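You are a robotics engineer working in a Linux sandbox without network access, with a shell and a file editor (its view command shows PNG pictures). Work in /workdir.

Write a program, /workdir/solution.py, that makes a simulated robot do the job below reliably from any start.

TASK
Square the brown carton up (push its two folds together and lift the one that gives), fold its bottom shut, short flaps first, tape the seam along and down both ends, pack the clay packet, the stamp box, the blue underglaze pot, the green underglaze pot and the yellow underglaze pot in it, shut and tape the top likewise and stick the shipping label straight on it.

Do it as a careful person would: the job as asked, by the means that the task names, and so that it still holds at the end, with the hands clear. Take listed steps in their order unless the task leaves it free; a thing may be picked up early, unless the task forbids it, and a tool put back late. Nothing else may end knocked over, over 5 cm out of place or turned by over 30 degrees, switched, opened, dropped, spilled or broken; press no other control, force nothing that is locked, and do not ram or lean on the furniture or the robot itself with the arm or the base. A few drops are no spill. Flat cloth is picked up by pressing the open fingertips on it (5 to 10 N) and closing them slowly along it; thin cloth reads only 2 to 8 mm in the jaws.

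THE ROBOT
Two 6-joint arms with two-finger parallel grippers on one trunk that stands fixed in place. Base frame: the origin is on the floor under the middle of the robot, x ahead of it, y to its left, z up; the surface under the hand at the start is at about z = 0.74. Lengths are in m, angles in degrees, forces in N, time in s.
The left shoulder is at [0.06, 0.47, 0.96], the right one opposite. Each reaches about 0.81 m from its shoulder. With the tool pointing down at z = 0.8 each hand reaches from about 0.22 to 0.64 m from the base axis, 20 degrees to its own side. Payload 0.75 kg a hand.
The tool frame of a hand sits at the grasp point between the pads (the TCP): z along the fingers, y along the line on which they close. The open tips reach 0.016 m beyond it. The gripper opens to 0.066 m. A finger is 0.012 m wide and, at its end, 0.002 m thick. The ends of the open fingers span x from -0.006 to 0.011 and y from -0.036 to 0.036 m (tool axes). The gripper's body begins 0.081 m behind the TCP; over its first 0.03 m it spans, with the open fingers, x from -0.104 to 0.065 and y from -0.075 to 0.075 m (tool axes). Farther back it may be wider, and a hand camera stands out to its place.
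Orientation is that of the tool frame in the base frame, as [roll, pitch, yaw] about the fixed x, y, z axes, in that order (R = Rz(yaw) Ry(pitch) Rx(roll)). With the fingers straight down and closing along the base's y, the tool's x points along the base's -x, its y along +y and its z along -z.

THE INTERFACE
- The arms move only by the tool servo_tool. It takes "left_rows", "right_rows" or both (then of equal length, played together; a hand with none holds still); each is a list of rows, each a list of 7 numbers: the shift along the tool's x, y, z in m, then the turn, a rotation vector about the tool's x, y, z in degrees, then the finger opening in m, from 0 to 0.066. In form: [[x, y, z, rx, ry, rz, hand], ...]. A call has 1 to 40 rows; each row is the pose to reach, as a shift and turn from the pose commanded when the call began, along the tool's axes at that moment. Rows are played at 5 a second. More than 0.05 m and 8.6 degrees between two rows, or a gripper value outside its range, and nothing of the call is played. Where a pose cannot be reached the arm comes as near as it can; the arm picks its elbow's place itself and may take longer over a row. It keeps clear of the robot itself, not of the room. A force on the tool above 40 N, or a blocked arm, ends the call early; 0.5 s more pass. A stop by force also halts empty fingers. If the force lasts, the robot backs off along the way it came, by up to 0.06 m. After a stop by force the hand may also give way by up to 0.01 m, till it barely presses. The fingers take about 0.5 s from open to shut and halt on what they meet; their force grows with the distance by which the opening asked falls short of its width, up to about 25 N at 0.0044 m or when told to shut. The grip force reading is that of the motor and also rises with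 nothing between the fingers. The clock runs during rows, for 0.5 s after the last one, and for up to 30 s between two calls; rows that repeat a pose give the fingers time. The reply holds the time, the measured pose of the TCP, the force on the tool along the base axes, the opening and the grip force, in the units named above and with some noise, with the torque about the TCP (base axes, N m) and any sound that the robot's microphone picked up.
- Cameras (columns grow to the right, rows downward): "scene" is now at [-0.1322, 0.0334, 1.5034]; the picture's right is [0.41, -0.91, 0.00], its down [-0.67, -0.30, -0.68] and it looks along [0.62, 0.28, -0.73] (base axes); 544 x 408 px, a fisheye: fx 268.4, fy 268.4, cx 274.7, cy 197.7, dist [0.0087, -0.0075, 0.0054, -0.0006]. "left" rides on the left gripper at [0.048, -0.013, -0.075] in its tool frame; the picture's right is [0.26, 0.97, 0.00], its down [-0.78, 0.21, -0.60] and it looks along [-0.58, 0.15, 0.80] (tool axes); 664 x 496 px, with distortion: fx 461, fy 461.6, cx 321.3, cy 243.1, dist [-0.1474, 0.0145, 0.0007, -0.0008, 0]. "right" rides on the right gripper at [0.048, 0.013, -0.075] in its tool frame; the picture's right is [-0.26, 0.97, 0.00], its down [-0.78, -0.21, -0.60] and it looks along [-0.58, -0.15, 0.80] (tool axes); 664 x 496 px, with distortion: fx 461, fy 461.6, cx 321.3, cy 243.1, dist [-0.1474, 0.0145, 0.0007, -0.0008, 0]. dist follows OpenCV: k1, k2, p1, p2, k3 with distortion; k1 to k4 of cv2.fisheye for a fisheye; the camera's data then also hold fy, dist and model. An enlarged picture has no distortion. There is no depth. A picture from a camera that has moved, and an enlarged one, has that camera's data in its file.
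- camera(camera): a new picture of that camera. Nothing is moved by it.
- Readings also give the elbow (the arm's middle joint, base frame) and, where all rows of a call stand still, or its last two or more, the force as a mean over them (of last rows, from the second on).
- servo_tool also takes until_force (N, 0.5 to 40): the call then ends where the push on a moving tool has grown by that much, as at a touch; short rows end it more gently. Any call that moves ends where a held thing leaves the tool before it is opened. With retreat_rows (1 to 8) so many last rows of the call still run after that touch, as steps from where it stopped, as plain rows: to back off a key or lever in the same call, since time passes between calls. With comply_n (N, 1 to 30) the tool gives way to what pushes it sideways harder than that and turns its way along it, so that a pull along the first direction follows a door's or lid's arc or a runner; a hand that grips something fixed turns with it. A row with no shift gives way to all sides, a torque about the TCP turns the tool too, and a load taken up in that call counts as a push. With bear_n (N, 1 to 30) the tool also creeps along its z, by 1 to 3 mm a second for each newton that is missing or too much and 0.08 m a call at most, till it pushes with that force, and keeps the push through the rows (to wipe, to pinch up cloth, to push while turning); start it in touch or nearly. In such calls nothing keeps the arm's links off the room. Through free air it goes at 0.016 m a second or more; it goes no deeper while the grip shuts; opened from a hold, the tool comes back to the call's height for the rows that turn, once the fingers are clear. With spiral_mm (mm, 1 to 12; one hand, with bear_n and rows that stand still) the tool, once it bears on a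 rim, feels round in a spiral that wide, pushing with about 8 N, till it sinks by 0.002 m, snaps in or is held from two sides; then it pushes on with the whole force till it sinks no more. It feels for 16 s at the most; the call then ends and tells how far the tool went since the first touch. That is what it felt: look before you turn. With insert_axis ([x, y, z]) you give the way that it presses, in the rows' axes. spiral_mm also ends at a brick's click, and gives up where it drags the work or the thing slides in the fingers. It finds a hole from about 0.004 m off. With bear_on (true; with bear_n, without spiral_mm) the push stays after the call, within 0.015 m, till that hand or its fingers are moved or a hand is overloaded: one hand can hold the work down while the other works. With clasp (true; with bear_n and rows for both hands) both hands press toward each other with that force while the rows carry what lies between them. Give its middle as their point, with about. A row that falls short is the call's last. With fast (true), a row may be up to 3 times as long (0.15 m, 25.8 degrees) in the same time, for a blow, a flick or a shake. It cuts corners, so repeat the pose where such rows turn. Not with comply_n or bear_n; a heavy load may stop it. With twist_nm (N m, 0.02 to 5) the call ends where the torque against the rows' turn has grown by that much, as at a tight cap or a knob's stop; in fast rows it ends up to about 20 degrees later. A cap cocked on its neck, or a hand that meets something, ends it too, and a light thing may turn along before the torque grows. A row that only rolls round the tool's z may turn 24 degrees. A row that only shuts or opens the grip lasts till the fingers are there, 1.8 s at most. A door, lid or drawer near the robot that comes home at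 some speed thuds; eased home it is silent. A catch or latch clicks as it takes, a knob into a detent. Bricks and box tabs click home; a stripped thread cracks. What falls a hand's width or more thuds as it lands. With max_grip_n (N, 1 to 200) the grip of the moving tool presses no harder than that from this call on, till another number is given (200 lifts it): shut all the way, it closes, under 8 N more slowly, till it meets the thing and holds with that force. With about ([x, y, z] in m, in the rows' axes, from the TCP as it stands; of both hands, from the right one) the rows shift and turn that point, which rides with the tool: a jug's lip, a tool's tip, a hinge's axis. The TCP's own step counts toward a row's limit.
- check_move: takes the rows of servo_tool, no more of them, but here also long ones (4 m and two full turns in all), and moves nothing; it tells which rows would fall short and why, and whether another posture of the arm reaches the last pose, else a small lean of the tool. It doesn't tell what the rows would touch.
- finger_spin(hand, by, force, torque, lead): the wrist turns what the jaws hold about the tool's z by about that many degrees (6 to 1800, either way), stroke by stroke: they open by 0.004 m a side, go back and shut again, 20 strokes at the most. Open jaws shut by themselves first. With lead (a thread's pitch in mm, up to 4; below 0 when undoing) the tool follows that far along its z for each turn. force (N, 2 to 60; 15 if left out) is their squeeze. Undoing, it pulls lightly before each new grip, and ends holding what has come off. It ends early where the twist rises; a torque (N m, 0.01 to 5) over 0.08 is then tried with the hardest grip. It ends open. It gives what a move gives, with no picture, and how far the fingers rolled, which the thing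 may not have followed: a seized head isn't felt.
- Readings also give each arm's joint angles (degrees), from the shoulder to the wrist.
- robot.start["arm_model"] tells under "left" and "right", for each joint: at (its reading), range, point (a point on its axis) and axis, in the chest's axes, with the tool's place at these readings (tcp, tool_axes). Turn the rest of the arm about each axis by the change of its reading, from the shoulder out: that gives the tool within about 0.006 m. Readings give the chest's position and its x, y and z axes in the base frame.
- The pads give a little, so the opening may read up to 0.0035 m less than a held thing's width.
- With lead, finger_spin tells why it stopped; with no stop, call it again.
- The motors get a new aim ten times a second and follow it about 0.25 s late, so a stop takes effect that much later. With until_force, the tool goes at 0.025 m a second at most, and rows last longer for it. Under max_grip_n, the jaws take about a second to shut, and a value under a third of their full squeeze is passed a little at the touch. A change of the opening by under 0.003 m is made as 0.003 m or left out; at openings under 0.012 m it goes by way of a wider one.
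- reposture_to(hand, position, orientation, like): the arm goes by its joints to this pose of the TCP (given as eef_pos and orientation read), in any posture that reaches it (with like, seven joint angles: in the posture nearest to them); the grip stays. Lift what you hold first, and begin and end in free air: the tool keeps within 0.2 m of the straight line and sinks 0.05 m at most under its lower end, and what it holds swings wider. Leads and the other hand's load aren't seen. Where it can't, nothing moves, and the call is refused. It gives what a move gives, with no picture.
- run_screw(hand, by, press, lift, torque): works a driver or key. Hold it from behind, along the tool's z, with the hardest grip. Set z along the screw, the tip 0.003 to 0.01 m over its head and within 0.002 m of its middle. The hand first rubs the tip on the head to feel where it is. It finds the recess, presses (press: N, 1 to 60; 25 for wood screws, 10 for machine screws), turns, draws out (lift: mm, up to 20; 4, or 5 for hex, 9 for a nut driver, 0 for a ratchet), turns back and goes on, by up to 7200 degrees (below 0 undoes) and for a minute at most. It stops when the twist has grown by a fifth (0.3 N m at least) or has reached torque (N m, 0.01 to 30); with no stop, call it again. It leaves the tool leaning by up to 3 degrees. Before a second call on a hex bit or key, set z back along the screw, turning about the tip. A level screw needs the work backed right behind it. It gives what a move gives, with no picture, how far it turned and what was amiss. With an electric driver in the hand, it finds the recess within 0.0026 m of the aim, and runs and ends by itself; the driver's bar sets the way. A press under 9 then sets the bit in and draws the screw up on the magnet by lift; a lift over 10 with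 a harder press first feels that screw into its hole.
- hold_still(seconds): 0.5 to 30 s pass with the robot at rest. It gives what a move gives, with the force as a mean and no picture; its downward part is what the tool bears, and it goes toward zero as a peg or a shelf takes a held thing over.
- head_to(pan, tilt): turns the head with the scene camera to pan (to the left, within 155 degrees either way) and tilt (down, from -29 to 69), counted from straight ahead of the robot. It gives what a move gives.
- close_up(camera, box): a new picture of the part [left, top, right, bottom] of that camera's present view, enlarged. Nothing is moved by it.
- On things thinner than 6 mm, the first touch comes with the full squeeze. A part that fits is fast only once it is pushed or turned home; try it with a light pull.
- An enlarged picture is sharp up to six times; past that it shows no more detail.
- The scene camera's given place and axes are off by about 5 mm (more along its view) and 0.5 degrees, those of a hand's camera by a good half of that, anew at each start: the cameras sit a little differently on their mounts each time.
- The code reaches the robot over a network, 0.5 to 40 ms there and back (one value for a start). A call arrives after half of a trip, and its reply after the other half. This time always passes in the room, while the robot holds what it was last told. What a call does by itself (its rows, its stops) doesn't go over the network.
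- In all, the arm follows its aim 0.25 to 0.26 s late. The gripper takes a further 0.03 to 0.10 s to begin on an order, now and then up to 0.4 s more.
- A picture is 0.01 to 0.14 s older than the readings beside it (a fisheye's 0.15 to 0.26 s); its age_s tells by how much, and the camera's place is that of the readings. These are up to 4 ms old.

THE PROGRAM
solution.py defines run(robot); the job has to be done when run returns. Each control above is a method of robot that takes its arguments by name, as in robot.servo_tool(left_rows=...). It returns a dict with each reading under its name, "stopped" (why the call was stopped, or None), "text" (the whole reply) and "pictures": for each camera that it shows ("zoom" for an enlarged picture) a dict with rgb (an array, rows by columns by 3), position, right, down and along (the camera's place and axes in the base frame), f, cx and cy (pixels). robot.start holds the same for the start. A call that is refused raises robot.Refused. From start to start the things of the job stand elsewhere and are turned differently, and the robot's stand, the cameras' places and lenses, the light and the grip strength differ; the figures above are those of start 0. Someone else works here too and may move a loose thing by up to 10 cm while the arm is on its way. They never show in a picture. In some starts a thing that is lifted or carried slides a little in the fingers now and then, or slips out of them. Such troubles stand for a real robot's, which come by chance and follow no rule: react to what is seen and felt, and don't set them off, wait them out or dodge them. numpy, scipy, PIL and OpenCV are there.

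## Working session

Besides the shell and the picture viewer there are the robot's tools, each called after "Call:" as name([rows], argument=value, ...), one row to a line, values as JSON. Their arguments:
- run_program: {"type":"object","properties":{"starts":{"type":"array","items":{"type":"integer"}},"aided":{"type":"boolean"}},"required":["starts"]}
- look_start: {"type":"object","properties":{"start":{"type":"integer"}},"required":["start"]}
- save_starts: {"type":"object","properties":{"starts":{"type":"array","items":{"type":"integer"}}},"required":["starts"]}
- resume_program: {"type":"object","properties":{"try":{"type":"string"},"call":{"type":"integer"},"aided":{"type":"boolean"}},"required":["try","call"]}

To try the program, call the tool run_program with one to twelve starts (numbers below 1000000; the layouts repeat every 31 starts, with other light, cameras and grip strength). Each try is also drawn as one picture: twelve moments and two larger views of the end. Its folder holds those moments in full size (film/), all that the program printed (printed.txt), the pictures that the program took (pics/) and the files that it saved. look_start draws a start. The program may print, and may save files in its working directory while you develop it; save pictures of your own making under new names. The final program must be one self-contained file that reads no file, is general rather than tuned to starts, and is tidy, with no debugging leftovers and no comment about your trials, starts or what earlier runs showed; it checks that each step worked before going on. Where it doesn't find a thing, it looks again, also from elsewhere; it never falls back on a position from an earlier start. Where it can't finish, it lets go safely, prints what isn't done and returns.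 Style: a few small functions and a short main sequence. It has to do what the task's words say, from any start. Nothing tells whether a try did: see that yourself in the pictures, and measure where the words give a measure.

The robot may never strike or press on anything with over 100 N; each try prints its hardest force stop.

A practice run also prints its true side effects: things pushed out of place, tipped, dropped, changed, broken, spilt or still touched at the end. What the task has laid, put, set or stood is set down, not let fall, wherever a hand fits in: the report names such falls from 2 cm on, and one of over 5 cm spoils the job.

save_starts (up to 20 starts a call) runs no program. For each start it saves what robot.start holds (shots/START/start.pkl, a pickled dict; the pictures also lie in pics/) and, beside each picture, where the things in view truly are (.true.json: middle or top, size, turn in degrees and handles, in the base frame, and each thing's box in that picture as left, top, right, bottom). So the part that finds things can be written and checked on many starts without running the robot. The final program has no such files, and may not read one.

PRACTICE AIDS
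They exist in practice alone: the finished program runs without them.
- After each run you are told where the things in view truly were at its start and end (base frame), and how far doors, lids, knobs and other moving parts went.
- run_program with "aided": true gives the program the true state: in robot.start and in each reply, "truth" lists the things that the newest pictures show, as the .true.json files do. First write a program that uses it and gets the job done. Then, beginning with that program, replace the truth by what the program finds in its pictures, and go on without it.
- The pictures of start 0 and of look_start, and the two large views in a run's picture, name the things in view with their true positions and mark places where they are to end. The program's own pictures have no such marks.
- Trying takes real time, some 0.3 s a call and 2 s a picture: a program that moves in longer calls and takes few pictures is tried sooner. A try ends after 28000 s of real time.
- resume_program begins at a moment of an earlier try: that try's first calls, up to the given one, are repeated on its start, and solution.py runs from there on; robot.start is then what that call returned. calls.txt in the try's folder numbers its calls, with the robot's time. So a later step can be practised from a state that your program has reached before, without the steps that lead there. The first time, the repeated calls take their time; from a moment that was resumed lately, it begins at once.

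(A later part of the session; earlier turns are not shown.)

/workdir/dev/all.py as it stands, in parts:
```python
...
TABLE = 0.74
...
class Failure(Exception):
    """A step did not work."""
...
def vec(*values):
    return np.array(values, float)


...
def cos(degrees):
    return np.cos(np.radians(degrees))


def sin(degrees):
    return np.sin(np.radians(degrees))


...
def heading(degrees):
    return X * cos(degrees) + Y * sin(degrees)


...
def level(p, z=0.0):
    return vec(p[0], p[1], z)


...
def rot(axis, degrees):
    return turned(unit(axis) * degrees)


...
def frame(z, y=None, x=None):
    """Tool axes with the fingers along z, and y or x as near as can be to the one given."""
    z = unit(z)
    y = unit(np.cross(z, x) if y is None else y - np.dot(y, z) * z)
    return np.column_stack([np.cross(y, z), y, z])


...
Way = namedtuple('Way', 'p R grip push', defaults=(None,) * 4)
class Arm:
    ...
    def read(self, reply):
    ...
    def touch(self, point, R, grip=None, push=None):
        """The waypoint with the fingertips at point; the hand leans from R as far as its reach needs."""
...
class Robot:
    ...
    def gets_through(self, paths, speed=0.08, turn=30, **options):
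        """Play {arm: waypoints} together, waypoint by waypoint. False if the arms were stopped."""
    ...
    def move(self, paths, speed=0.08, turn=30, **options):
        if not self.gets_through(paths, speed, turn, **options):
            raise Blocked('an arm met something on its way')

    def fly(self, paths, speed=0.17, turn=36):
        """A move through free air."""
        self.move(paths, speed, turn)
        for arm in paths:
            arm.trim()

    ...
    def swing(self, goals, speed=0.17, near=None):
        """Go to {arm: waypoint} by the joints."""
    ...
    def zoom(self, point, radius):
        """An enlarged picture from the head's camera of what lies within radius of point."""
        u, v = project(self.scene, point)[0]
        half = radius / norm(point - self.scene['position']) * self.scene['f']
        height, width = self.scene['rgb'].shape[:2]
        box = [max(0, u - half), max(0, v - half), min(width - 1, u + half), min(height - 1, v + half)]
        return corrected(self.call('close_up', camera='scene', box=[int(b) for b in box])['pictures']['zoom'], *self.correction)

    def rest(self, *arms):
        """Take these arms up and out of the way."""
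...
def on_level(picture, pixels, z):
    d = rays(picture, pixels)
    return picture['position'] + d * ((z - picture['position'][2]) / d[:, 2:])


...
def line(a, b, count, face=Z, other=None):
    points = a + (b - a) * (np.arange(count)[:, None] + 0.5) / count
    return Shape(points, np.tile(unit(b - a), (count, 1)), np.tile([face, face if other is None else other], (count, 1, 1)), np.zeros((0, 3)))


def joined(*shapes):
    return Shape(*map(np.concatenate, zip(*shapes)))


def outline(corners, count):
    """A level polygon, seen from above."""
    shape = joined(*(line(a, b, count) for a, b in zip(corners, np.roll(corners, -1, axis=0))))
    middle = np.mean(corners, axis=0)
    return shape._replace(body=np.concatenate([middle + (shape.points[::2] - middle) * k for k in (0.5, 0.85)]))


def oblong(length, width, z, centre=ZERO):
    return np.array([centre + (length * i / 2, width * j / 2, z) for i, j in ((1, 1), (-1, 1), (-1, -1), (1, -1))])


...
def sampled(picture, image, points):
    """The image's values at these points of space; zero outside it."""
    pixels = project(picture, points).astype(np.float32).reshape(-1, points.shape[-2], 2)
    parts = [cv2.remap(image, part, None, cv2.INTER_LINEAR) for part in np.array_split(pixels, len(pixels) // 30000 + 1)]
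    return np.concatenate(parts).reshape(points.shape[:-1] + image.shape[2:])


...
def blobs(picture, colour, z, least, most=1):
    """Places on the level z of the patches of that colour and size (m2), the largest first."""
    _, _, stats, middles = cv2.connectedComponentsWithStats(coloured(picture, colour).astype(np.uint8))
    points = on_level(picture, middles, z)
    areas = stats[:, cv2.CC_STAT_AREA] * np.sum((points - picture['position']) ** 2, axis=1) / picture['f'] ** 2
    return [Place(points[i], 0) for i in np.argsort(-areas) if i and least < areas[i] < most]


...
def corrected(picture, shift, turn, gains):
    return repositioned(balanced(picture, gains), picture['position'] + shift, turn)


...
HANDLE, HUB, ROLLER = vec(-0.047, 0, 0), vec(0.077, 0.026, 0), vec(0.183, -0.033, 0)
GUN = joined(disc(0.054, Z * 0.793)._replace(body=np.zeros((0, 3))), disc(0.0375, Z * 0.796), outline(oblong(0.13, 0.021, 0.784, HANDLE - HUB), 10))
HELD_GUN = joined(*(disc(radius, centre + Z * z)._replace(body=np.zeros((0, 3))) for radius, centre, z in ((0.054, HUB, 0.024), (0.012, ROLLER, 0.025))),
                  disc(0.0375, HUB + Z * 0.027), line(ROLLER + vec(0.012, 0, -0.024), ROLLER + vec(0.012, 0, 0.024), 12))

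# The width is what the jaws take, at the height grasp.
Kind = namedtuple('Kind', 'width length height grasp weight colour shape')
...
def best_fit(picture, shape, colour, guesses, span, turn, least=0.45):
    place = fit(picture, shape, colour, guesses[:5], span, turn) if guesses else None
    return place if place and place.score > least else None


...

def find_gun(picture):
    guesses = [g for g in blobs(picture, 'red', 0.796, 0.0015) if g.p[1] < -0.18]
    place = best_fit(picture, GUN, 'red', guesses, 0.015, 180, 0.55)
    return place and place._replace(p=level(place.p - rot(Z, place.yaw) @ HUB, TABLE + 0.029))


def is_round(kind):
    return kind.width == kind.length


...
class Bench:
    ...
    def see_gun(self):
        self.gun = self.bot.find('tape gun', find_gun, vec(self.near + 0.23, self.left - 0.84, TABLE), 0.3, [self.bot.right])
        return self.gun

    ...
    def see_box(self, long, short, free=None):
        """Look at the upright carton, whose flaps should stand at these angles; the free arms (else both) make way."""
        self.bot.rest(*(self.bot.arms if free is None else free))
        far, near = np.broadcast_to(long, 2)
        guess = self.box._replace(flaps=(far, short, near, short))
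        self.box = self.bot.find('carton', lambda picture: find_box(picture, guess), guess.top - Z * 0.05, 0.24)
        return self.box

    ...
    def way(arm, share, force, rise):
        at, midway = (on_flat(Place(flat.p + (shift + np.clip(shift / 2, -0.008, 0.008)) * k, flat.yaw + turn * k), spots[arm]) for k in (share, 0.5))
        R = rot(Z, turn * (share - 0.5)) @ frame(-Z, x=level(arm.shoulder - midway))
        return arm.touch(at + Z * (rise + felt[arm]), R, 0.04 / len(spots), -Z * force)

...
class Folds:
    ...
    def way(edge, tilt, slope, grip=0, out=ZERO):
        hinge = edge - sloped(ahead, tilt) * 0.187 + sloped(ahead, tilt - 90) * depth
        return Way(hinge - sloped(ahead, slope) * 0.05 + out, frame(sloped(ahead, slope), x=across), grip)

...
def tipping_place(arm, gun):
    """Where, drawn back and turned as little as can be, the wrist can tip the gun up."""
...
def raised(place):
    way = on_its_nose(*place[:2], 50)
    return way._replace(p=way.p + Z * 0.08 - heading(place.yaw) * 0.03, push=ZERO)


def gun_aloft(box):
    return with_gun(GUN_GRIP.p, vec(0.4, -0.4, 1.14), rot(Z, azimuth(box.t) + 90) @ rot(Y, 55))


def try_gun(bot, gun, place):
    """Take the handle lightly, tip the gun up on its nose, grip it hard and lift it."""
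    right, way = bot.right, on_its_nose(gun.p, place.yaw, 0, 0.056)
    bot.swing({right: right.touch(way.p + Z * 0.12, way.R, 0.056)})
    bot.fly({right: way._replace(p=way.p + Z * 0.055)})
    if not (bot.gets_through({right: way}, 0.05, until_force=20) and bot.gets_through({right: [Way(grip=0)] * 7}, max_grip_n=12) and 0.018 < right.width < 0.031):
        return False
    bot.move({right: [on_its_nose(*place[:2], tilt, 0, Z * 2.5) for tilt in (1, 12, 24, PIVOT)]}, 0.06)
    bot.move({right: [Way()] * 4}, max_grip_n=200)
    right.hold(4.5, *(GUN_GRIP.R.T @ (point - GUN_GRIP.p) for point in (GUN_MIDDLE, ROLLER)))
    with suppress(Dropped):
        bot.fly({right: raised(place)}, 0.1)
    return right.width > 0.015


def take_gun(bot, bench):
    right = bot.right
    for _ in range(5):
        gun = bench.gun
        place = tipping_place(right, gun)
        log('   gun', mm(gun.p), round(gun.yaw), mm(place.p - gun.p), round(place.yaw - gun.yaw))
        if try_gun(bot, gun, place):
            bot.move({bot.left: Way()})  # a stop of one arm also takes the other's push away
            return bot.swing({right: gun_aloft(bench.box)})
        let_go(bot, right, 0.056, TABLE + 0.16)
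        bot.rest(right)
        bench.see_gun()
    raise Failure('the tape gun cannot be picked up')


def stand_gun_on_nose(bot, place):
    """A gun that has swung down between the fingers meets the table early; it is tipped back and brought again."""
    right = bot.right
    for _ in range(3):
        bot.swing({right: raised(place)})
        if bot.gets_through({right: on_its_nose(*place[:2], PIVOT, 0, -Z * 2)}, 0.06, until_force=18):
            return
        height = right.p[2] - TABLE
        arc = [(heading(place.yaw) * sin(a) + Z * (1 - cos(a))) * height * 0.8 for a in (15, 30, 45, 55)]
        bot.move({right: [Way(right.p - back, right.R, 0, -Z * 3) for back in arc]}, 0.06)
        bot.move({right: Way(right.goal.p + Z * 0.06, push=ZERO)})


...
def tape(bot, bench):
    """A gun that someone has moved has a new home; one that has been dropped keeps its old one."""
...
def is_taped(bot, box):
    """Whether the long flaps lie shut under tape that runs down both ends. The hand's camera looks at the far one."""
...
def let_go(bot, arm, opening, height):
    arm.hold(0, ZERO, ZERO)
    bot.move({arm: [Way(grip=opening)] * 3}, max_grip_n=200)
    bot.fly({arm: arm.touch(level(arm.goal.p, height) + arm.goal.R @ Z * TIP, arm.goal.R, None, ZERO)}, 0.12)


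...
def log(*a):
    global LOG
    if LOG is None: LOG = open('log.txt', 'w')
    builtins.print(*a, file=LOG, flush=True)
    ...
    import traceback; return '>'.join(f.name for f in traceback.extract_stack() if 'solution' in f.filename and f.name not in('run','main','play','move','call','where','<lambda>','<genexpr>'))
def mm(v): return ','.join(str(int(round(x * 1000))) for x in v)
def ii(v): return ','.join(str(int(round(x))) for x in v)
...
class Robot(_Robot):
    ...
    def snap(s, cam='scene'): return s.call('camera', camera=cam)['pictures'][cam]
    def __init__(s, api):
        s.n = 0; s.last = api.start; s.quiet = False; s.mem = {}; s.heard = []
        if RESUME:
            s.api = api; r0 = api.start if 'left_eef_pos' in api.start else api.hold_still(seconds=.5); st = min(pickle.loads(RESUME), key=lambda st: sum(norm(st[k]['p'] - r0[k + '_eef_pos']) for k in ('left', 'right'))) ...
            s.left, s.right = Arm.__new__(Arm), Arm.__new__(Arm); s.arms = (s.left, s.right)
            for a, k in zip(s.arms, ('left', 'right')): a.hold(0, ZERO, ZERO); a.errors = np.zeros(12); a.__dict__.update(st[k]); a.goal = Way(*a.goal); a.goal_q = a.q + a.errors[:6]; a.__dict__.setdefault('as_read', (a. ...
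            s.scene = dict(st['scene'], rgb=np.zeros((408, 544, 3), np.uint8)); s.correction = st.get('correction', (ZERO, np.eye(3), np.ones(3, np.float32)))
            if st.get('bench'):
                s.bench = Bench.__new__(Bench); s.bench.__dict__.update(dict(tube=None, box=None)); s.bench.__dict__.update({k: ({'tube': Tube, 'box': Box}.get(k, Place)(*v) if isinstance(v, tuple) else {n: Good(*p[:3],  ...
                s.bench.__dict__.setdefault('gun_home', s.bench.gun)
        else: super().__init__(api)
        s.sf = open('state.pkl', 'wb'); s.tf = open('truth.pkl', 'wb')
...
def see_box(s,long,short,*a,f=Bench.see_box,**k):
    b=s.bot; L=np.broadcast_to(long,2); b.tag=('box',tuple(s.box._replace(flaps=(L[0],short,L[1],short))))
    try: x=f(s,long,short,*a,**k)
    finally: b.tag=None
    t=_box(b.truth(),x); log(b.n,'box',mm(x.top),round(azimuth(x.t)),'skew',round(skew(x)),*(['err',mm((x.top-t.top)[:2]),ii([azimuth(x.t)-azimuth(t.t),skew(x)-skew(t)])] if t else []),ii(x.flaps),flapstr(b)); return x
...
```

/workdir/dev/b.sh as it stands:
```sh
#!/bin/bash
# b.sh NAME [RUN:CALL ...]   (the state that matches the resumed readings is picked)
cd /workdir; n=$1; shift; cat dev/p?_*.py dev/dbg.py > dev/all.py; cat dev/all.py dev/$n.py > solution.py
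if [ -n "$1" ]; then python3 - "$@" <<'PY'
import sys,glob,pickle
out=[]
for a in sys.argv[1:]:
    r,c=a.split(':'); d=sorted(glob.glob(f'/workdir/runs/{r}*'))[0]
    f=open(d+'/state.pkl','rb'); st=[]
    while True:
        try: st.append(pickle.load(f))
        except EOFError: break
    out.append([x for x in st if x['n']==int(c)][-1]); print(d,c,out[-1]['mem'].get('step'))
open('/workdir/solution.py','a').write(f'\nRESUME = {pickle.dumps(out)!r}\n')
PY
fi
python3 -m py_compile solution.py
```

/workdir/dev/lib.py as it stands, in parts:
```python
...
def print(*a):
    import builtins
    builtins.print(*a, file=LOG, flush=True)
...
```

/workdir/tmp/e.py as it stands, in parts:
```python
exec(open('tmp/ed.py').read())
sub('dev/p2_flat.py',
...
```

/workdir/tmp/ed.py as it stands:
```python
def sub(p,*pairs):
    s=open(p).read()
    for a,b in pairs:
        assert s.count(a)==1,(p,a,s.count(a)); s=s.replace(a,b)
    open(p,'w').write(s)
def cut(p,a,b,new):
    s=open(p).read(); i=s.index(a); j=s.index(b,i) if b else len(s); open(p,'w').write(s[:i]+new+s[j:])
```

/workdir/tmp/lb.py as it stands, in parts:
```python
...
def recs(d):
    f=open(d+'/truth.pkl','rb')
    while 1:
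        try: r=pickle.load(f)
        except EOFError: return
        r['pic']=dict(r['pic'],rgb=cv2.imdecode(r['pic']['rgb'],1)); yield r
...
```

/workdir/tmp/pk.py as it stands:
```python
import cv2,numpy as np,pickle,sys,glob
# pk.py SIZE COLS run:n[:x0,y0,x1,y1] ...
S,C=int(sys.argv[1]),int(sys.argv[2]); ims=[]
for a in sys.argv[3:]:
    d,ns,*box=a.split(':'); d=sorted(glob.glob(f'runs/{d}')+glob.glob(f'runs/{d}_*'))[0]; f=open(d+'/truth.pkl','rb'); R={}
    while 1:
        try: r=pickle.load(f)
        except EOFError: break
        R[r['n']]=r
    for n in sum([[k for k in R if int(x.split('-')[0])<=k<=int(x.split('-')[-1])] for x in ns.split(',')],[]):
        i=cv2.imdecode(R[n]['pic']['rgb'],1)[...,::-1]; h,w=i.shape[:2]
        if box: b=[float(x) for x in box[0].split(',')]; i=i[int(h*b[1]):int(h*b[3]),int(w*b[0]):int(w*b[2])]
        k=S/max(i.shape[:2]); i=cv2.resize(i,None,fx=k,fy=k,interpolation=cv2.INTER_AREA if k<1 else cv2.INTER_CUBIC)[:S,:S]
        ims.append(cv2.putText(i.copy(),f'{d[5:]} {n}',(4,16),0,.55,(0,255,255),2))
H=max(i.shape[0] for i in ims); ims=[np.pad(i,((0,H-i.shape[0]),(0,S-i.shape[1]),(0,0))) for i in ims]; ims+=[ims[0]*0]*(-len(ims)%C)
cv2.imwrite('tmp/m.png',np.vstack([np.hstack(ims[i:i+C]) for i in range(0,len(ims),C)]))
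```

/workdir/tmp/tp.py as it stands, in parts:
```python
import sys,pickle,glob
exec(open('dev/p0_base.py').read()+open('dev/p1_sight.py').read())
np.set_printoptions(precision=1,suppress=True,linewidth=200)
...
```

Call:
resume_program(try="153_start158", call=465, aided=true)

```text
start 158: the program ran to its end; ended at 1115 s after 81 calls; force stops 1, the hardest at 46 N; side effects: tape gun is still touched; picture: runs/155_start158/film.png
truly, at the start (base frame, m): brown carton middle [0.361, -0.134, 0.742], turned -11.0 degrees; clay packet middle [0.554, 0.242, 0.759], turned -22.0 degrees; brown carton inside top [0.351, -0.183, 0.818], turned -11.0 degrees; stamp box middle [0.425, 0.062, 0.756], turned -95.0 degrees; blue underglaze pot middle [0.548, 0.125, 0.763], turned 167.0 degrees; green underglaze pot middle [0.381, 0.168, 0.763], turned 168.0 degrees; yellow underglaze pot middle [0.31, 0.076, 0.763], turned -85.0 degrees; shipping label middle [0.629, 0.1, 0.815], turned -88.0 degrees; brown carton left wall middle [0.326, -0.127, 0.748], turned to 2.0 degrees (shut 90.0, open 0.0); brown carton left top flap middle [0.344, -0.039, 0.748], turned to 0.0 degrees (shut 90.0, open 0.0); brown carton left bottom flap middle [0.309, -0.216, 0.748], turned to 0.0 degrees (shut 90.0, open 0.0); brown carton front top flap middle [0.379, -0.042, 0.742], turned to 0.0 degrees (shut 90.0, open 0.0); brown carton front bottom flap middle [0.343, -0.226, 0.742], turned to 0.0 degrees (shut 90.0, open 0.0); brown carton back wall middle [0.508, -0.163, 0.751], turned to 178.0 degrees (shut 90.0, open 0.0); brown carton back top flap middle [0.526, -0.071, 0.751], turned to 0.0 degrees (shut 90.0, open 0.0); brown carton back bottom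 flap middle [0.49, -0.255, 0.751], turned to 0.0 degrees (shut 90.0, open 0.0)
truly, at the end (base frame, m): brown carton middle [0.398, -0.054, 0.797], turned -32.0 degrees; clay packet middle [0.435, -0.142, 0.766], turned 149.0 degrees; green underglaze pot middle [0.394, -0.093, 0.768], turned -129.0 degrees; shipping label middle [0.629, 0.1, 0.815], turned -88.0 degrees; brown carton left top flap middle [0.298, -0.08, 0.847], turned to 93.7 degrees (shut 90.0, open 0.0); brown carton left wall middle [0.265, -0.061, 0.797], turned to 87.5 degrees (shut 90.0, open 0.0); brown carton right top flap middle [0.421, -0.161, 0.85], turned to 88.8 degrees (shut 90.0, open 0.0); brown carton right wall middle [0.454, -0.18, 0.797], turned to 87.5 degrees (shut 90.0, open 0.0); brown carton front top flap middle [0.384, -0.075, 0.882], turned to 40.9 degrees (shut 90.0, open 0.0); brown carton back top flap middle [0.337, -0.161, 0.876], turned to 53.4 degrees (shut 90.0, open 0.0); brown carton left bottom flap middle [0.298, -0.08, 0.745], turned to 89.7 degrees (shut 90.0, open 0.0); brown carton back wall middle [0.321, -0.187, 0.797], turned to 92.5 degrees (shut 90.0, open 0.0); brown carton right bottom flap middle [0.421, -0.161, 0.745], turned to 89.7 degrees (shut 90.0, open 0.0); brown carton front bottom flap middle [0.377, -0.086, 0.742], turned to 90.0 degrees (shut 90.0, open 0.0); red tape gun middle [0.483, -0.488, 0.77], turned 164.0 degrees; leaflet middle [0.778, -0.199, 0.873], turned -88.0 degrees
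truly, parts that move: brown carton left wall turns from 90 (shut) to 0 (open) degrees: 2 at the start, 2 to 87.5 on the way, 87.5 at the end; brown carton left top flap turns from 90 (shut) to 0 (open) degrees: 0 at the start, 0 to 93.9 on the way, 93.7 at the end; brown carton left bottom flap turns from 90 (shut) to 0 (open) degrees: 0 at the start, 0 to 89.8 on the way, 89.7 at the end; brown carton front top flap turns from 90 (shut) to 0 (open) degrees: 0 at the start, 0 to 90.4 on the way, 40.9 at the end; brown carton front bottom flap turns from 90 (shut) to 0 (open) degrees: 0 at the start, 0 to 90.1 on the way, 90 at the end; brown carton back wall turns from 90 (shut) to 0 (open) degrees: 178 at the start, 92.5 to 178 on the way, 92.5 at the end; brown carton back top flap turns from 90 (shut) to 0 (open) degrees: 0 at the start, 0 to 90.5 on the way, 53.4 at the end; brown carton back bottom flap turns from 90 (shut) to 0 (open) degrees: 0 at the start, 0 to 0 on the way, 0 at the end
```

```bash
cd /workdir && cut -c1-330 runs/155_start158/log.txt | grep -v "^[0-9-]*,[0-9]* [0-9-]*,"
```

```text
   score 0.121 93,89,57,90
469 box 378,-97,851 139 skew 1 err 2,-1 0,-2 93,89,57,90 bt=53 rt=89
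 l:112,-23,-54 r:-110,-8,-54 L10,31,10 e7,4,6 R-5,-32,8 e0,-4,4 bt=90 ft=90 lb=90 lt=94 lw=87 rt=91
   score 0.111 40,92,87,89
488 box 370,-109,851 143 skew 1 err 2,-1 0,-1 40,92,87,89 bt=90 ft=41 lb=90 lt=94 rt=91
   score 0.133 91,93,91,94
495 box 369,-109,851 143 skew 1 err 1,0 0,-2 91,93,91,94 bt=90 ft=90 lb=90 lt=94 rt=98
BLOCKED 502
   score 0.122 94,88,54,89
506 box 369,-110,851 143 skew 0 err 1,-1 0,-2 94,88,54,89 bt=53 rt=89
 l:113,-20,-54 r:-110,-5,-54 L8,29,11 e7,2,6 R-2,-29,8 e0,0,4 bt=90 ft=90 lb=90 lt=94 lw=88 rt=91
   score 0.127 40,89,91,88
525 box 361,-119,851 147 skew 0 err 1,0 0,-3 40,89,91,88 bt=90 fb=90 ft=41 lb=90 lt=94 rb=90 rt=91
   score 0.116 91,94,91,93
532 box 361,-120,851 147 skew 1 err 1,-1 0,-2 91,94,91,93 bt=90 ft=90 lb=90 lt=94 rt=96
BLOCKED 539
   score 0.1 98,89,54,90
543 box 360,-122,851 147 skew 0 err 1,-2 -1,-2 98,89,54,90 bt=53 rt=89
   score 0.105 98,88,54,90
544 box 360,-122,851 147 skew 0 err 1,-2 -1,-2 98,88,54,90 bt=53 rt=89
   ! 546 persist>seal>slide_to>take_by_corners>fly>gets_through stopped in row 2 (right hand): the force on the tool passed its limit at 46 N (the readings are from after the stop); the commanded pose is now the measured one
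546 L p292,41,860 e0,0,0 r0,0,0 f2,-3,-4 w66 q54,32,130,153,61,20 | R p440,-291,882 e0,0,0 r0,0,0 f-1,-1,2 w66 q-1,40,101,70,93,47 |
FAILURE an arm met something on its way [('main', 2405), ('persist', 2250), ('seal', 1871), ('slide_to', 1359), ('take_by_corners', 1340), ('fly', 304), ('move', 300)]
```

View /workdir/runs/155_start158/film.png

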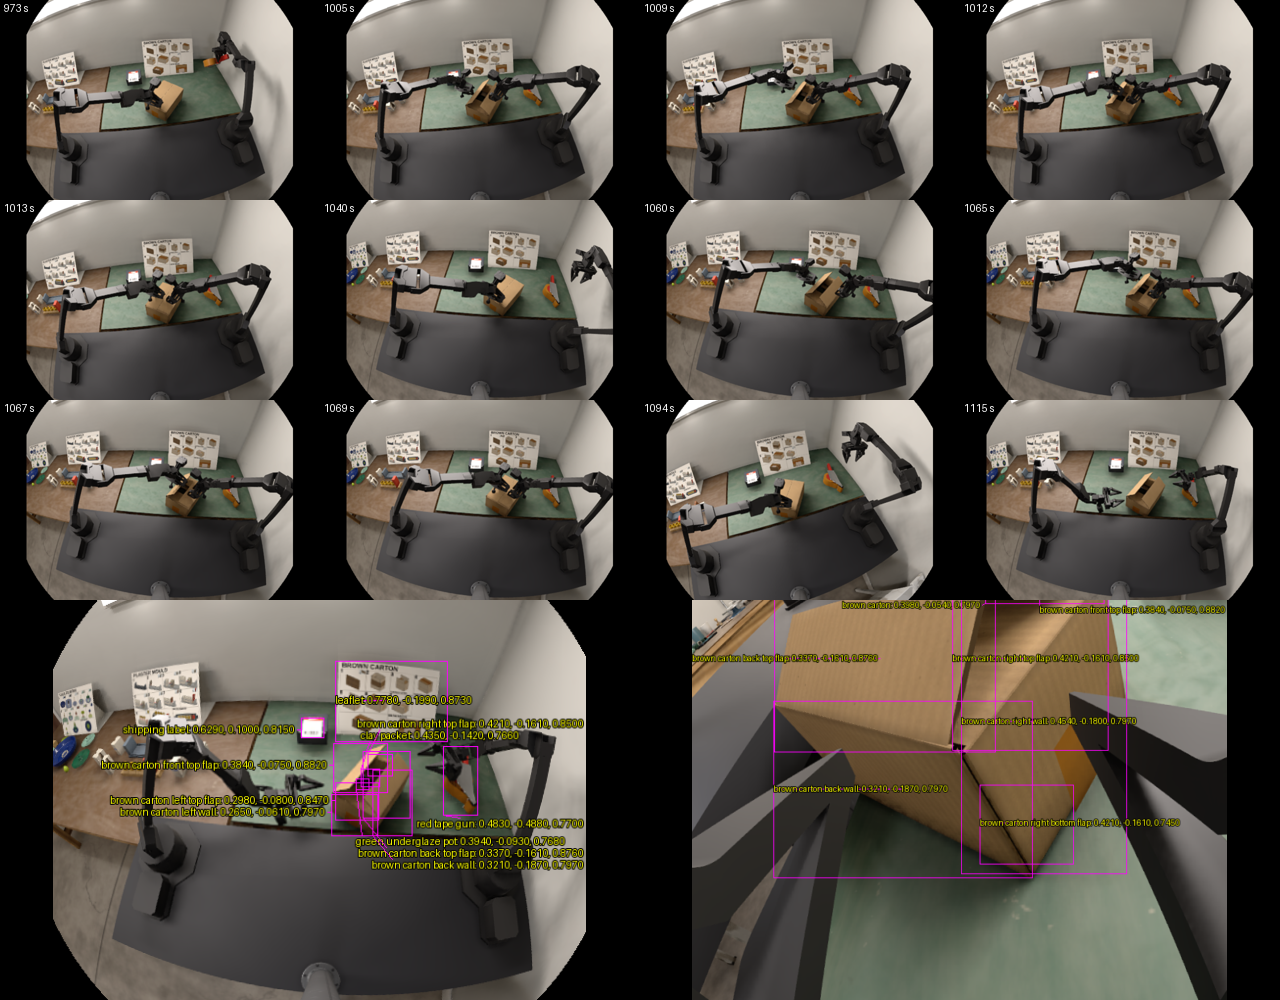

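```bash
cd /workdir && python3 - <<'E'
import sys,pickle,cv2,numpy as np
sys.path[:0]=['dev','tmp']
from all import *
from lb import recs
ims=[]
for d in ('runs/155_start158','runs/154_start158'):
  for r in recs(d):
    g=[t for t in (r['truth'] or []) if 'gun' in t['name']]
    if r['cam']=='zoom':
        p=corrected(r['pic'],*r['correction']); c=on_level(p,[(p['rgb'].shape[1]/2,p['rgb'].shape[0]/2)],TABLE)[0]
        print(d,r['n'],mm(c),g and {k:g[0].get(k) for k in('centre','yaw','tilt','handles')})
E
python3 tmp/pk.py 750 2 155_start158:496,502 154_start158:477 153_start160:630
```

```text
runs/155_start158 469 433,-116,740 {'centre': [0.478, -0.495, 0.767], 'yaw': 165.0, 'tilt': 176, 'handles': [[0.563, -0.535, 0.761]]}
runs/155_start158 488 422,-104,740 {'centre': [0.478, -0.495, 0.767], 'yaw': 165.0, 'tilt': 176, 'handles': [[0.563, -0.535, 0.761]]}
runs/155_start158 495 410,-120,740 {'centre': [0.478, -0.495, 0.767], 'yaw': 165.0, 'tilt': 176, 'handles': [[0.563, -0.535, 0.761]]}
runs/155_start158 496 478,-562,740 {'centre': [0.478, -0.495, 0.767], 'yaw': 165.0, 'tilt': 176, 'handles': [[0.563, -0.535, 0.761]]}
runs/155_start158 499 503,-581,740 {'centre': [0.478, -0.495, 0.767], 'yaw': 165.0, 'tilt': 176, 'handles': [[0.563, -0.535, 0.761]]}
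runs/155_start158 502 516,-679,740 {'centre': [0.478, -0.495, 0.767], 'yaw': 165.0, 'tilt': 176, 'handles': [[0.563, -0.535, 0.761]]}
runs/155_start158 506 419,-135,740 {'centre': [0.478, -0.495, 0.767], 'yaw': 165.0, 'tilt': 176, 'handles': [[0.563, -0.535, 0.761]]}
runs/155_start158 525 420,-139,740 {'centre': [0.478, -0.495, 0.767], 'yaw': 165.0, 'tilt': 176, 'handles': [[0.563, -0.535, 0.761]]}
runs/155_start158 532 411,-149,740 {'centre': [0.478, -0.495, 0.767], 'yaw': 165.0, 'tilt': 176, 'handles': [[0.563, -0.535, 0.761]]}
runs/155_start158 533 495,-589,740 {'centre': [0.478, -0.495, 0.767], 'yaw': 165.0, 'tilt': 176, 'handles': [[0.563, -0.535, 0.761]]}
runs/155_start158 536 497,-576,740 {'centre': [0.478, -0.495, 0.767], 'yaw': 165.0, 'tilt': 176, 'handles': [[0.563, -0.535, 0.761]]}
runs/155_start158 539 515,-678,740 {'centre': [0.478, -0.495, 0.767], 'yaw': 165.0, 'tilt': 176, 'handles': [[0.563, -0.535, 0.761]]}
runs/155_start158 543 413,-150,740 {'centre': [0.478, -0.495, 0.767], 'yaw': 165.0, 'tilt': 176, 'handles': [[0.563, -0.535, 0.761]]}
runs/155_start158 544 408,-154,740 {'centre': [0.478, -0.495, 0.767], 'yaw': 165.0, 'tilt': 176, 'handles': [[0.563, -0.535, 0.761]]}
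runs/154_start158 463 1027,-965,740 {'centre': [0.586, -0.513, 0.951], 'yaw': 10.0, 'tilt': 52, 'handles': [[0.532, -0.54, 1.025]]}
runs/154_start158 465 883,-792,740 {'centre': [0.56, -0.471, 0.985], 'yaw': 49.0, 'tilt': 46, 'handles': [[0.529, -0.534, 1.05]]}
runs/154_start158 467 927,-814,740 {'centre': [0.52, -0.444, 1.021], 'yaw': 80.0, 'tilt': 39, 'handles': [[0.524, -0.521, 1.078]]}
runs/154_start158 469 961,-835,740 {'centre': [0.478, -0.432, 1.049], 'yaw': 107.0, 'tilt': 38, 'handles': [[0.516, -0.497, 1.107]]}
runs/154_start158 471 986,-856,740 {'centre': [0.442, -0.432, 1.068], 'yaw': 132.0, 'tilt': 43, 'handles': [[0.5, -0.47, 1.133]]}
runs/154_start158 473 987,-868,740 {'centre': [0.412, -0.438, 1.081], 'yaw': 160.0, 'tilt': 51, 'handles': [[0.472, -0.442, 1.155]]}
runs/154_start158 475 998,-896,740 []
runs/154_start158 477 998,-896,740 []
```

View /workdir/tmp/m.png

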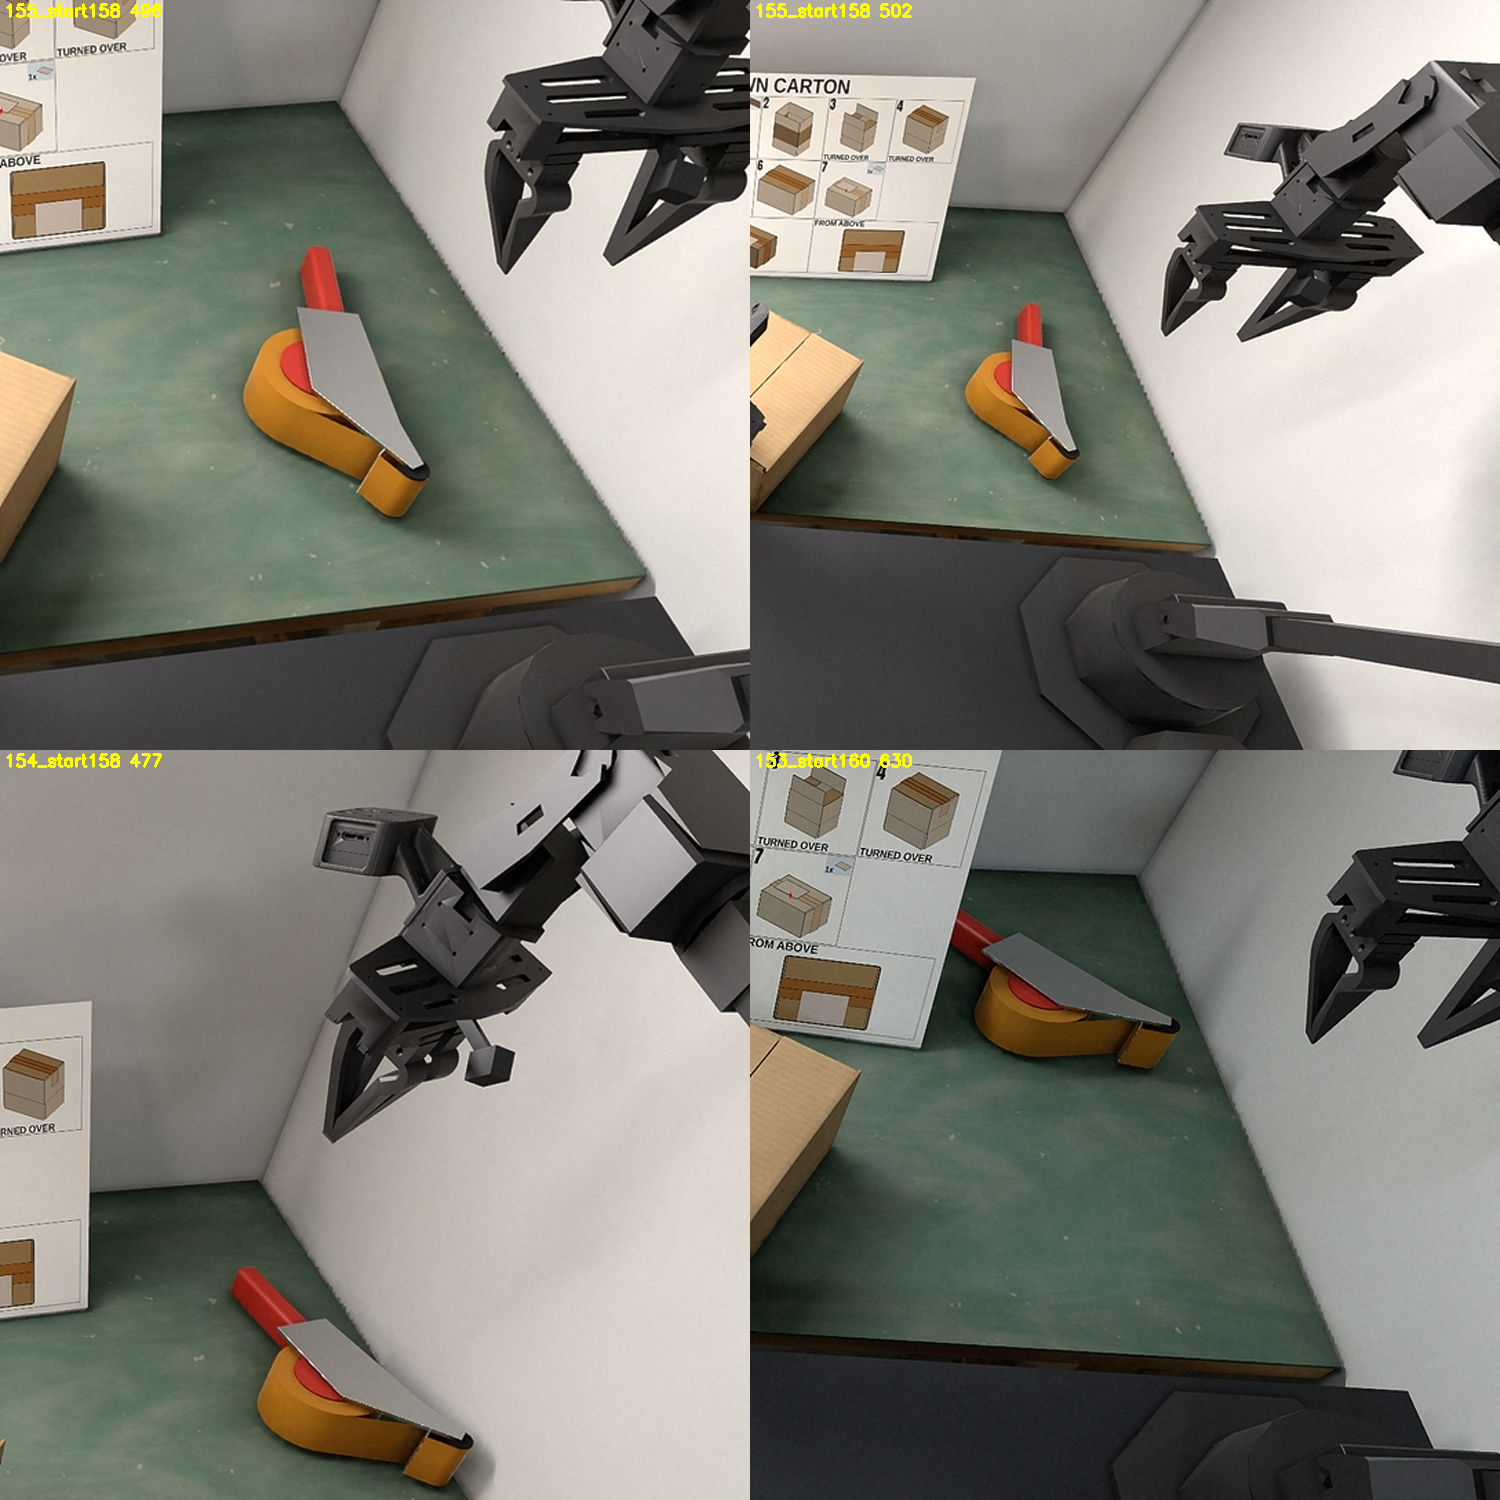

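```bash
cd /workdir && cat > tmp/gb.py <<'E'
import sys,pickle,cv2,numpy as np
sys.path[:0]=['dev','tmp']
from all import *
from lb import recs
r=[r for r in recs('runs/155_start158') if r['n']==496][0]
p=corrected(r['pic'],*r['correction'])
o=vec(.563,-.535,0)+heading(165)*.047
xs,ys=np.arange(-.15,.23,.0004),np.arange(.08,-.11,-.0004)
ims=[]
for z in (.776,.797):
    P=o+xs[None,:,None]*heading(165)+ys[:,None,None]*heading(255)+Z*z
    im=sampled(p,p['rgb'].astype(np.float32),P).astype(np.uint8)[...,::-1].copy()
    for x in np.arange(-.14,.23,.02): u=int((x+.15)/.0004); cv2.line(im,(u,0),(u,474),(255,255,0) if abs(x)<1e-6 else (90,90,0),1); cv2.putText(im,str(round(x*100)),(u+2,12),0,.4,(255,255,255))
    for y in np.arange(-.1,.08,.02): v=int((.08-y)/.0004); cv2.line(im,(0,v),(950,v),(255,255,0) if abs(y)<1e-6 else (90,90,0),1); cv2.putText(im,str(round(y*100)),(2,v-2),0,.4,(255,255,255))
    ims.append(im)
cv2.imwrite('tmp/m.png',np.vstack(ims))
E
python3 tmp/gb.py
```

```text
(no output)
```

View /workdir/tmp/m.png

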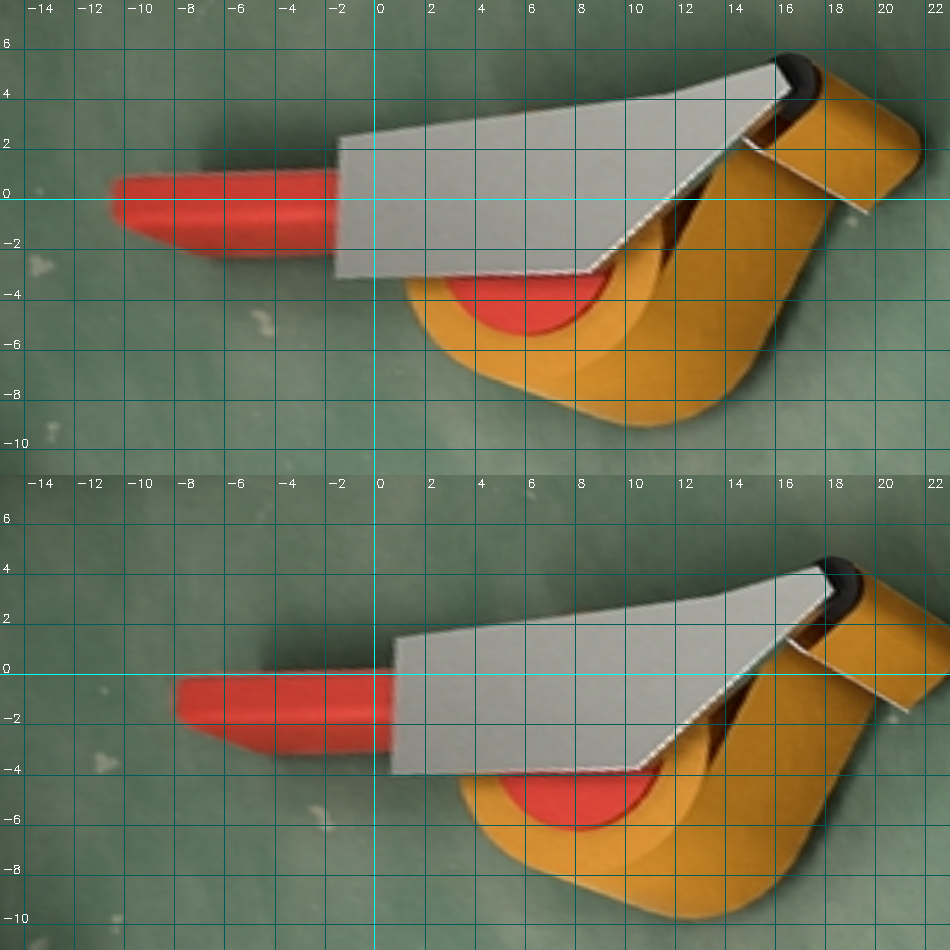

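```bash
cd /workdir && python3 - <<'E'
exec(open('tmp/ed.py').read())
sub('dev/p1_sight.py',("""HELD_GUN = joined(""","""SIDE_PLATE = np.array([(0.067, 0.015, 0.794), (0.194, 0.031, 0.797), (0.24, 0.04, 0.797), (0.164, -0.037, 0.797), (0.067, -0.039, 0.794)])
GUN_ON_ITS_BACK = joined(outline(oblong(0.09, 0.021, 0.776), 8), outline(SIDE_PLATE, 8)._replace(body=np.zeros((0, 3))))
HELD_GUN = joined("""),
("""# The width is what the jaws take""","""# Where the gun is to be gripped, and the way of its nose.
Gun = namedtuple('Gun', 'p yaw on_its_back')

# The width is what the jaws take"""))
cut('dev/p1_sight.py','def find_gun(picture):','def is_round(kind):','''def find_gun(picture):
    for shape, height, grip in ((GUN, 0.796, -HUB), (GUN_ON_ITS_BACK, 0.768, -X * 0.025)):
        place = best_fit(picture, shape, 'red', [g for g in blobs(picture, 'red', height, 0.0015) if g.p[1] < -0.18], 0.015, 180, 0.55)
        if place:
            return Gun(level(place.p + rot(Z, place.yaw) @ grip, TABLE + 0.029), place.yaw, shape is not GUN)
    return None


''')
cut('dev/p4_tape.py','def take_gun(bot, bench):','def stand_gun_on_nose(','''def turn_gun_over(bot, gun, home):
    """A gun that has fallen on its back is hung by the end of its handle, and laid down the other way."""
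    right, along = bot.right, heading(gun.yaw)
    axes, first, last = frame(-Z, x=-along * np.sign(along[0])), gun.p + along * 0.28, home.p + heading(home.yaw) * 0.03 - along * 0.14

    def swung(nose, tilt, grip=0, push=0, up=0):
        return right.touch(level(nose, TABLE + 0.008 + up + 0.256 * sin(tilt)) - along * 0.28 * cos(tilt), axes, grip, Z * push)

    bot.swing({right: swung(first, 0, 0.056, up=0.12)})
    if bot.gets_through({right: swung(first, 0, 0.056)}, 0.05, until_force=20) and bot.gets_through({right: [Way(grip=0)] * 7}, max_grip_n=14):
        log('   fallen', right); bot.snap(); bot.gun()
        bot.move({right: [swung(first, tilt, 0, 3, tilt / 3000) for tilt in range(0, 91, 10)] + [swung(last, 90, 0, 4, 0.03)]})
        log('   hung', right); bot.zoom(right.p - Z * 0.15, 0.3); bot.gun()
        bot.move({right: [swung(last, tilt) for tilt in range(90, 181, 10)]})
        log('   laid', right); bot.zoom(right.p, 0.3); bot.gun()


def take_gun(bot, bench):
    right = bot.right
    for _ in range(6):
        gun = bench.gun
        log('   gun', mm(gun.p), round(gun.yaw), gun.on_its_back)
        with suppress(Dropped):
            if gun.on_its_back:
                turn_gun_over(bot, gun, bench.gun_home)
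            elif try_gun(bot, gun, tipping_place(right, gun)):
                bot.move({bot.left: Way()})  # a stop of one arm also takes the other's push away
                return bot.swing({right: gun_aloft(bench.box)})
        let_go(bot, right, 0.056, TABLE + 0.16)
        bot.rest(right)
        bench.see_gun()
    raise Failure('the tape gun cannot be picked up')


''')
sub('dev/p4_tape.py',("""    with suppress(Dropped):
        bot.fly({right: raised(place)}, 0.1)
""","""    bot.fly({right: raised(place)}, 0.1)
"""))
sub('dev/dbg.py',("{'tube': Tube, 'box': Box}.get(k, Place)(*v)","{'tube': Tube, 'box': Box, 'gun': GunOf, 'gun_home': GunOf}.get(k, Place)(*v)"),("def mm(v):","def GunOf(p, yaw, k): return Gun(p, yaw, k is True)\ndef mm(v):"))
E
cat dev/p?_*.py dev/dbg.py > dev/all.py
cat > tmp/gb2.py <<'E'
import sys,pickle,cv2,numpy as np
sys.path[:0]=['dev','tmp']
from all import *
from lb import recs
for d,ns in (('155_start158',(496,499,502)),('154_start158',(477,)),('153_start160',(587,630,633,636)),('153_start158',(496,))):
  for r in recs('runs/'+d):
    if r['n'] in ns:
        p=corrected(r['pic'],*r['correction']); g=find_gun(p)
        s=[(lambda f:f and round(f.score,2))(best_fit(p,sh,'red',[g for g in blobs(p,'red',h,.0015) if g.p[1]<-.18],.015,180,0)) for sh,h in((GUN,.796),(GUN_ON_ITS_BACK,.768))]
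        print(d,r['n'],g and (mm(g.p),round(g.yaw),g.on_its_back),s)
print(mm(vec(.563,-.535,0)-heading(165)*.038))
E
python3 tmp/gb2.py
```

```text
155_start158 496 ('601,-544,769', 166, True) [np.float64(0.28), np.float64(0.7)]
155_start158 499 ('602,-543,769', 166, True) [np.float64(0.28), np.float64(0.7)]
155_start158 502 ('602,-544,769', 165, True) [np.float64(0.34), np.float64(0.74)]
154_start158 477 ('682,-592,769', -171, True) [np.float64(0.37), np.float64(0.64)]
153_start160 587 None [np.float64(0.33), np.float64(0.49)]
153_start160 630 None [np.float64(0.34), np.float64(0.5)]
153_start160 633 None [np.float64(0.34), np.float64(0.49)]
153_start160 636 None [np.float64(0.37), np.float64(0.52)]
153_start158 496 ('562,-405,769', 175, False) [np.float64(0.73), np.float64(0.49)]
600,-545,0
```

```bash
cd /workdir && cat > dev/e202.py <<'E'
def main(b):
    b.quiet=True; B=b.bench; B.gun=None
    log('TAPE',tape(b,B)); b.zoom(B.gun_home.p,.3); B.see_box(90,90); log('taped',is_taped(b,B.box)); b.rest(b.right); b.snap()
E
sed -n 28,34p runs/155_start158/calls.txt; tail -2 runs/155_start158/calls.txt; dev/b.sh e202 155_start158:495
```

```text
28 66.9 s servo_tool
29 66.9 s camera
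30 68.3 s servo_tool
31 68.4 s camera
32 72.5 s servo_tool
33 72.5 s camera
34 78.3 s servo_tool
545 1113.6 s servo_tool
546 1114.8 s servo_tool
/workdir/runs/155_start158 495 long2
```

Call:
resume_program(try="155_start158", call=495, aided=true)

```text
start 158: the program ran to its end; ended at 1215 s after 90 calls; force stops 0; side effects: none; picture: runs/156_start158/film.png
truly, at the start (base frame, m): brown carton middle [0.361, -0.134, 0.742], turned -11.0 degrees; clay packet middle [0.554, 0.242, 0.759], turned -22.0 degrees; brown carton inside top [0.351, -0.183, 0.818], turned -11.0 degrees; stamp box middle [0.425, 0.062, 0.756], turned -95.0 degrees; blue underglaze pot middle [0.548, 0.125, 0.763], turned 167.0 degrees; green underglaze pot middle [0.381, 0.168, 0.763], turned 168.0 degrees; yellow underglaze pot middle [0.31, 0.076, 0.763], turned -85.0 degrees; shipping label middle [0.629, 0.1, 0.815], turned -88.0 degrees; brown carton left wall middle [0.326, -0.127, 0.748], turned to 2.0 degrees (shut 90.0, open 0.0); brown carton left top flap middle [0.344, -0.039, 0.748], turned to 0.0 degrees (shut 90.0, open 0.0); brown carton left bottom flap middle [0.309, -0.216, 0.748], turned to 0.0 degrees (shut 90.0, open 0.0); brown carton front top flap middle [0.379, -0.042, 0.742], turned to 0.0 degrees (shut 90.0, open 0.0); brown carton front bottom flap middle [0.343, -0.226, 0.742], turned to 0.0 degrees (shut 90.0, open 0.0); brown carton back wall middle [0.508, -0.163, 0.751], turned to 178.0 degrees (shut 90.0, open 0.0); brown carton back top flap middle [0.526, -0.071, 0.751], turned to 0.0 degrees (shut 90.0, open 0.0); brown carton back bottom flap middle [0.49, -0.255, 0.751], turned to 0.0 degrees (shut 90.0, open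 0.0)
truly, at the end (base frame, m): brown carton middle [0.415, -0.049, 0.797], turned -36.0 degrees; clay packet middle [0.446, -0.14, 0.766], turned 145.0 degrees; shipping label middle [0.629, 0.1, 0.815], turned -88.0 degrees; middle mould piece middle [0.435, 0.613, 0.779], turned -98.0 degrees; middle mould piece middle [0.5, 0.528, 0.779], turned -85.0 degrees; red wedge middle [0.425, 0.736, 0.797], turned -90.0 degrees; brown carton back top flap middle [0.352, -0.146, 0.853], turned to 90.2 degrees (shut 90.0, open 0.0); red tape gun middle [0.531, -0.517, 0.769], turned 10.0 degrees; pressure block middle [0.545, 0.615, 0.775], turned -86.0 degrees; brown carton back wall middle [0.329, -0.177, 0.797], turned to 92.6 degrees (shut 90.0, open 0.0); brown carton right top flap middle [0.43, -0.158, 0.848], turned to 90.9 degrees (shut 90.0, open 0.0); brown carton right wall middle [0.462, -0.179, 0.797], turned to 87.4 degrees (shut 90.0, open 0.0)
truly, parts that move: brown carton left wall turns from 90 (shut) to 0 (open) degrees: 2 at the start, 2 to 87.5 on the way, 87.4 at the end; brown carton left top flap turns from 90 (shut) to 0 (open) degrees: 0 at the start, 0 to 93.9 on the way, 93.7 at the end; brown carton left bottom flap turns from 90 (shut) to 0 (open) degrees: 0 at the start, 0 to 89.8 on the way, 89.7 at the end; brown carton front top flap turns from 90 (shut) to 0 (open) degrees: 0 at the start, 0 to 90.4 on the way, 90.4 at the end; brown carton front bottom flap turns from 90 (shut) to 0 (open) degrees: 0 at the start, 0 to 0 on the way, 0 at the end; brown carton back wall turns from 90 (shut) to 0 (open) degrees: 178 at the start, 92.5 to 178 on the way, 92.6 at the end; brown carton back top flap turns from 90 (shut) to 0 (open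) degrees: 0 at the start, 0 to 90.5 on the way, 90.2 at the end; brown carton back bottom flap turns from 90 (shut) to 0 (open) degrees: 0 at the start, 0 to 0 on the way, 0 at the end
```

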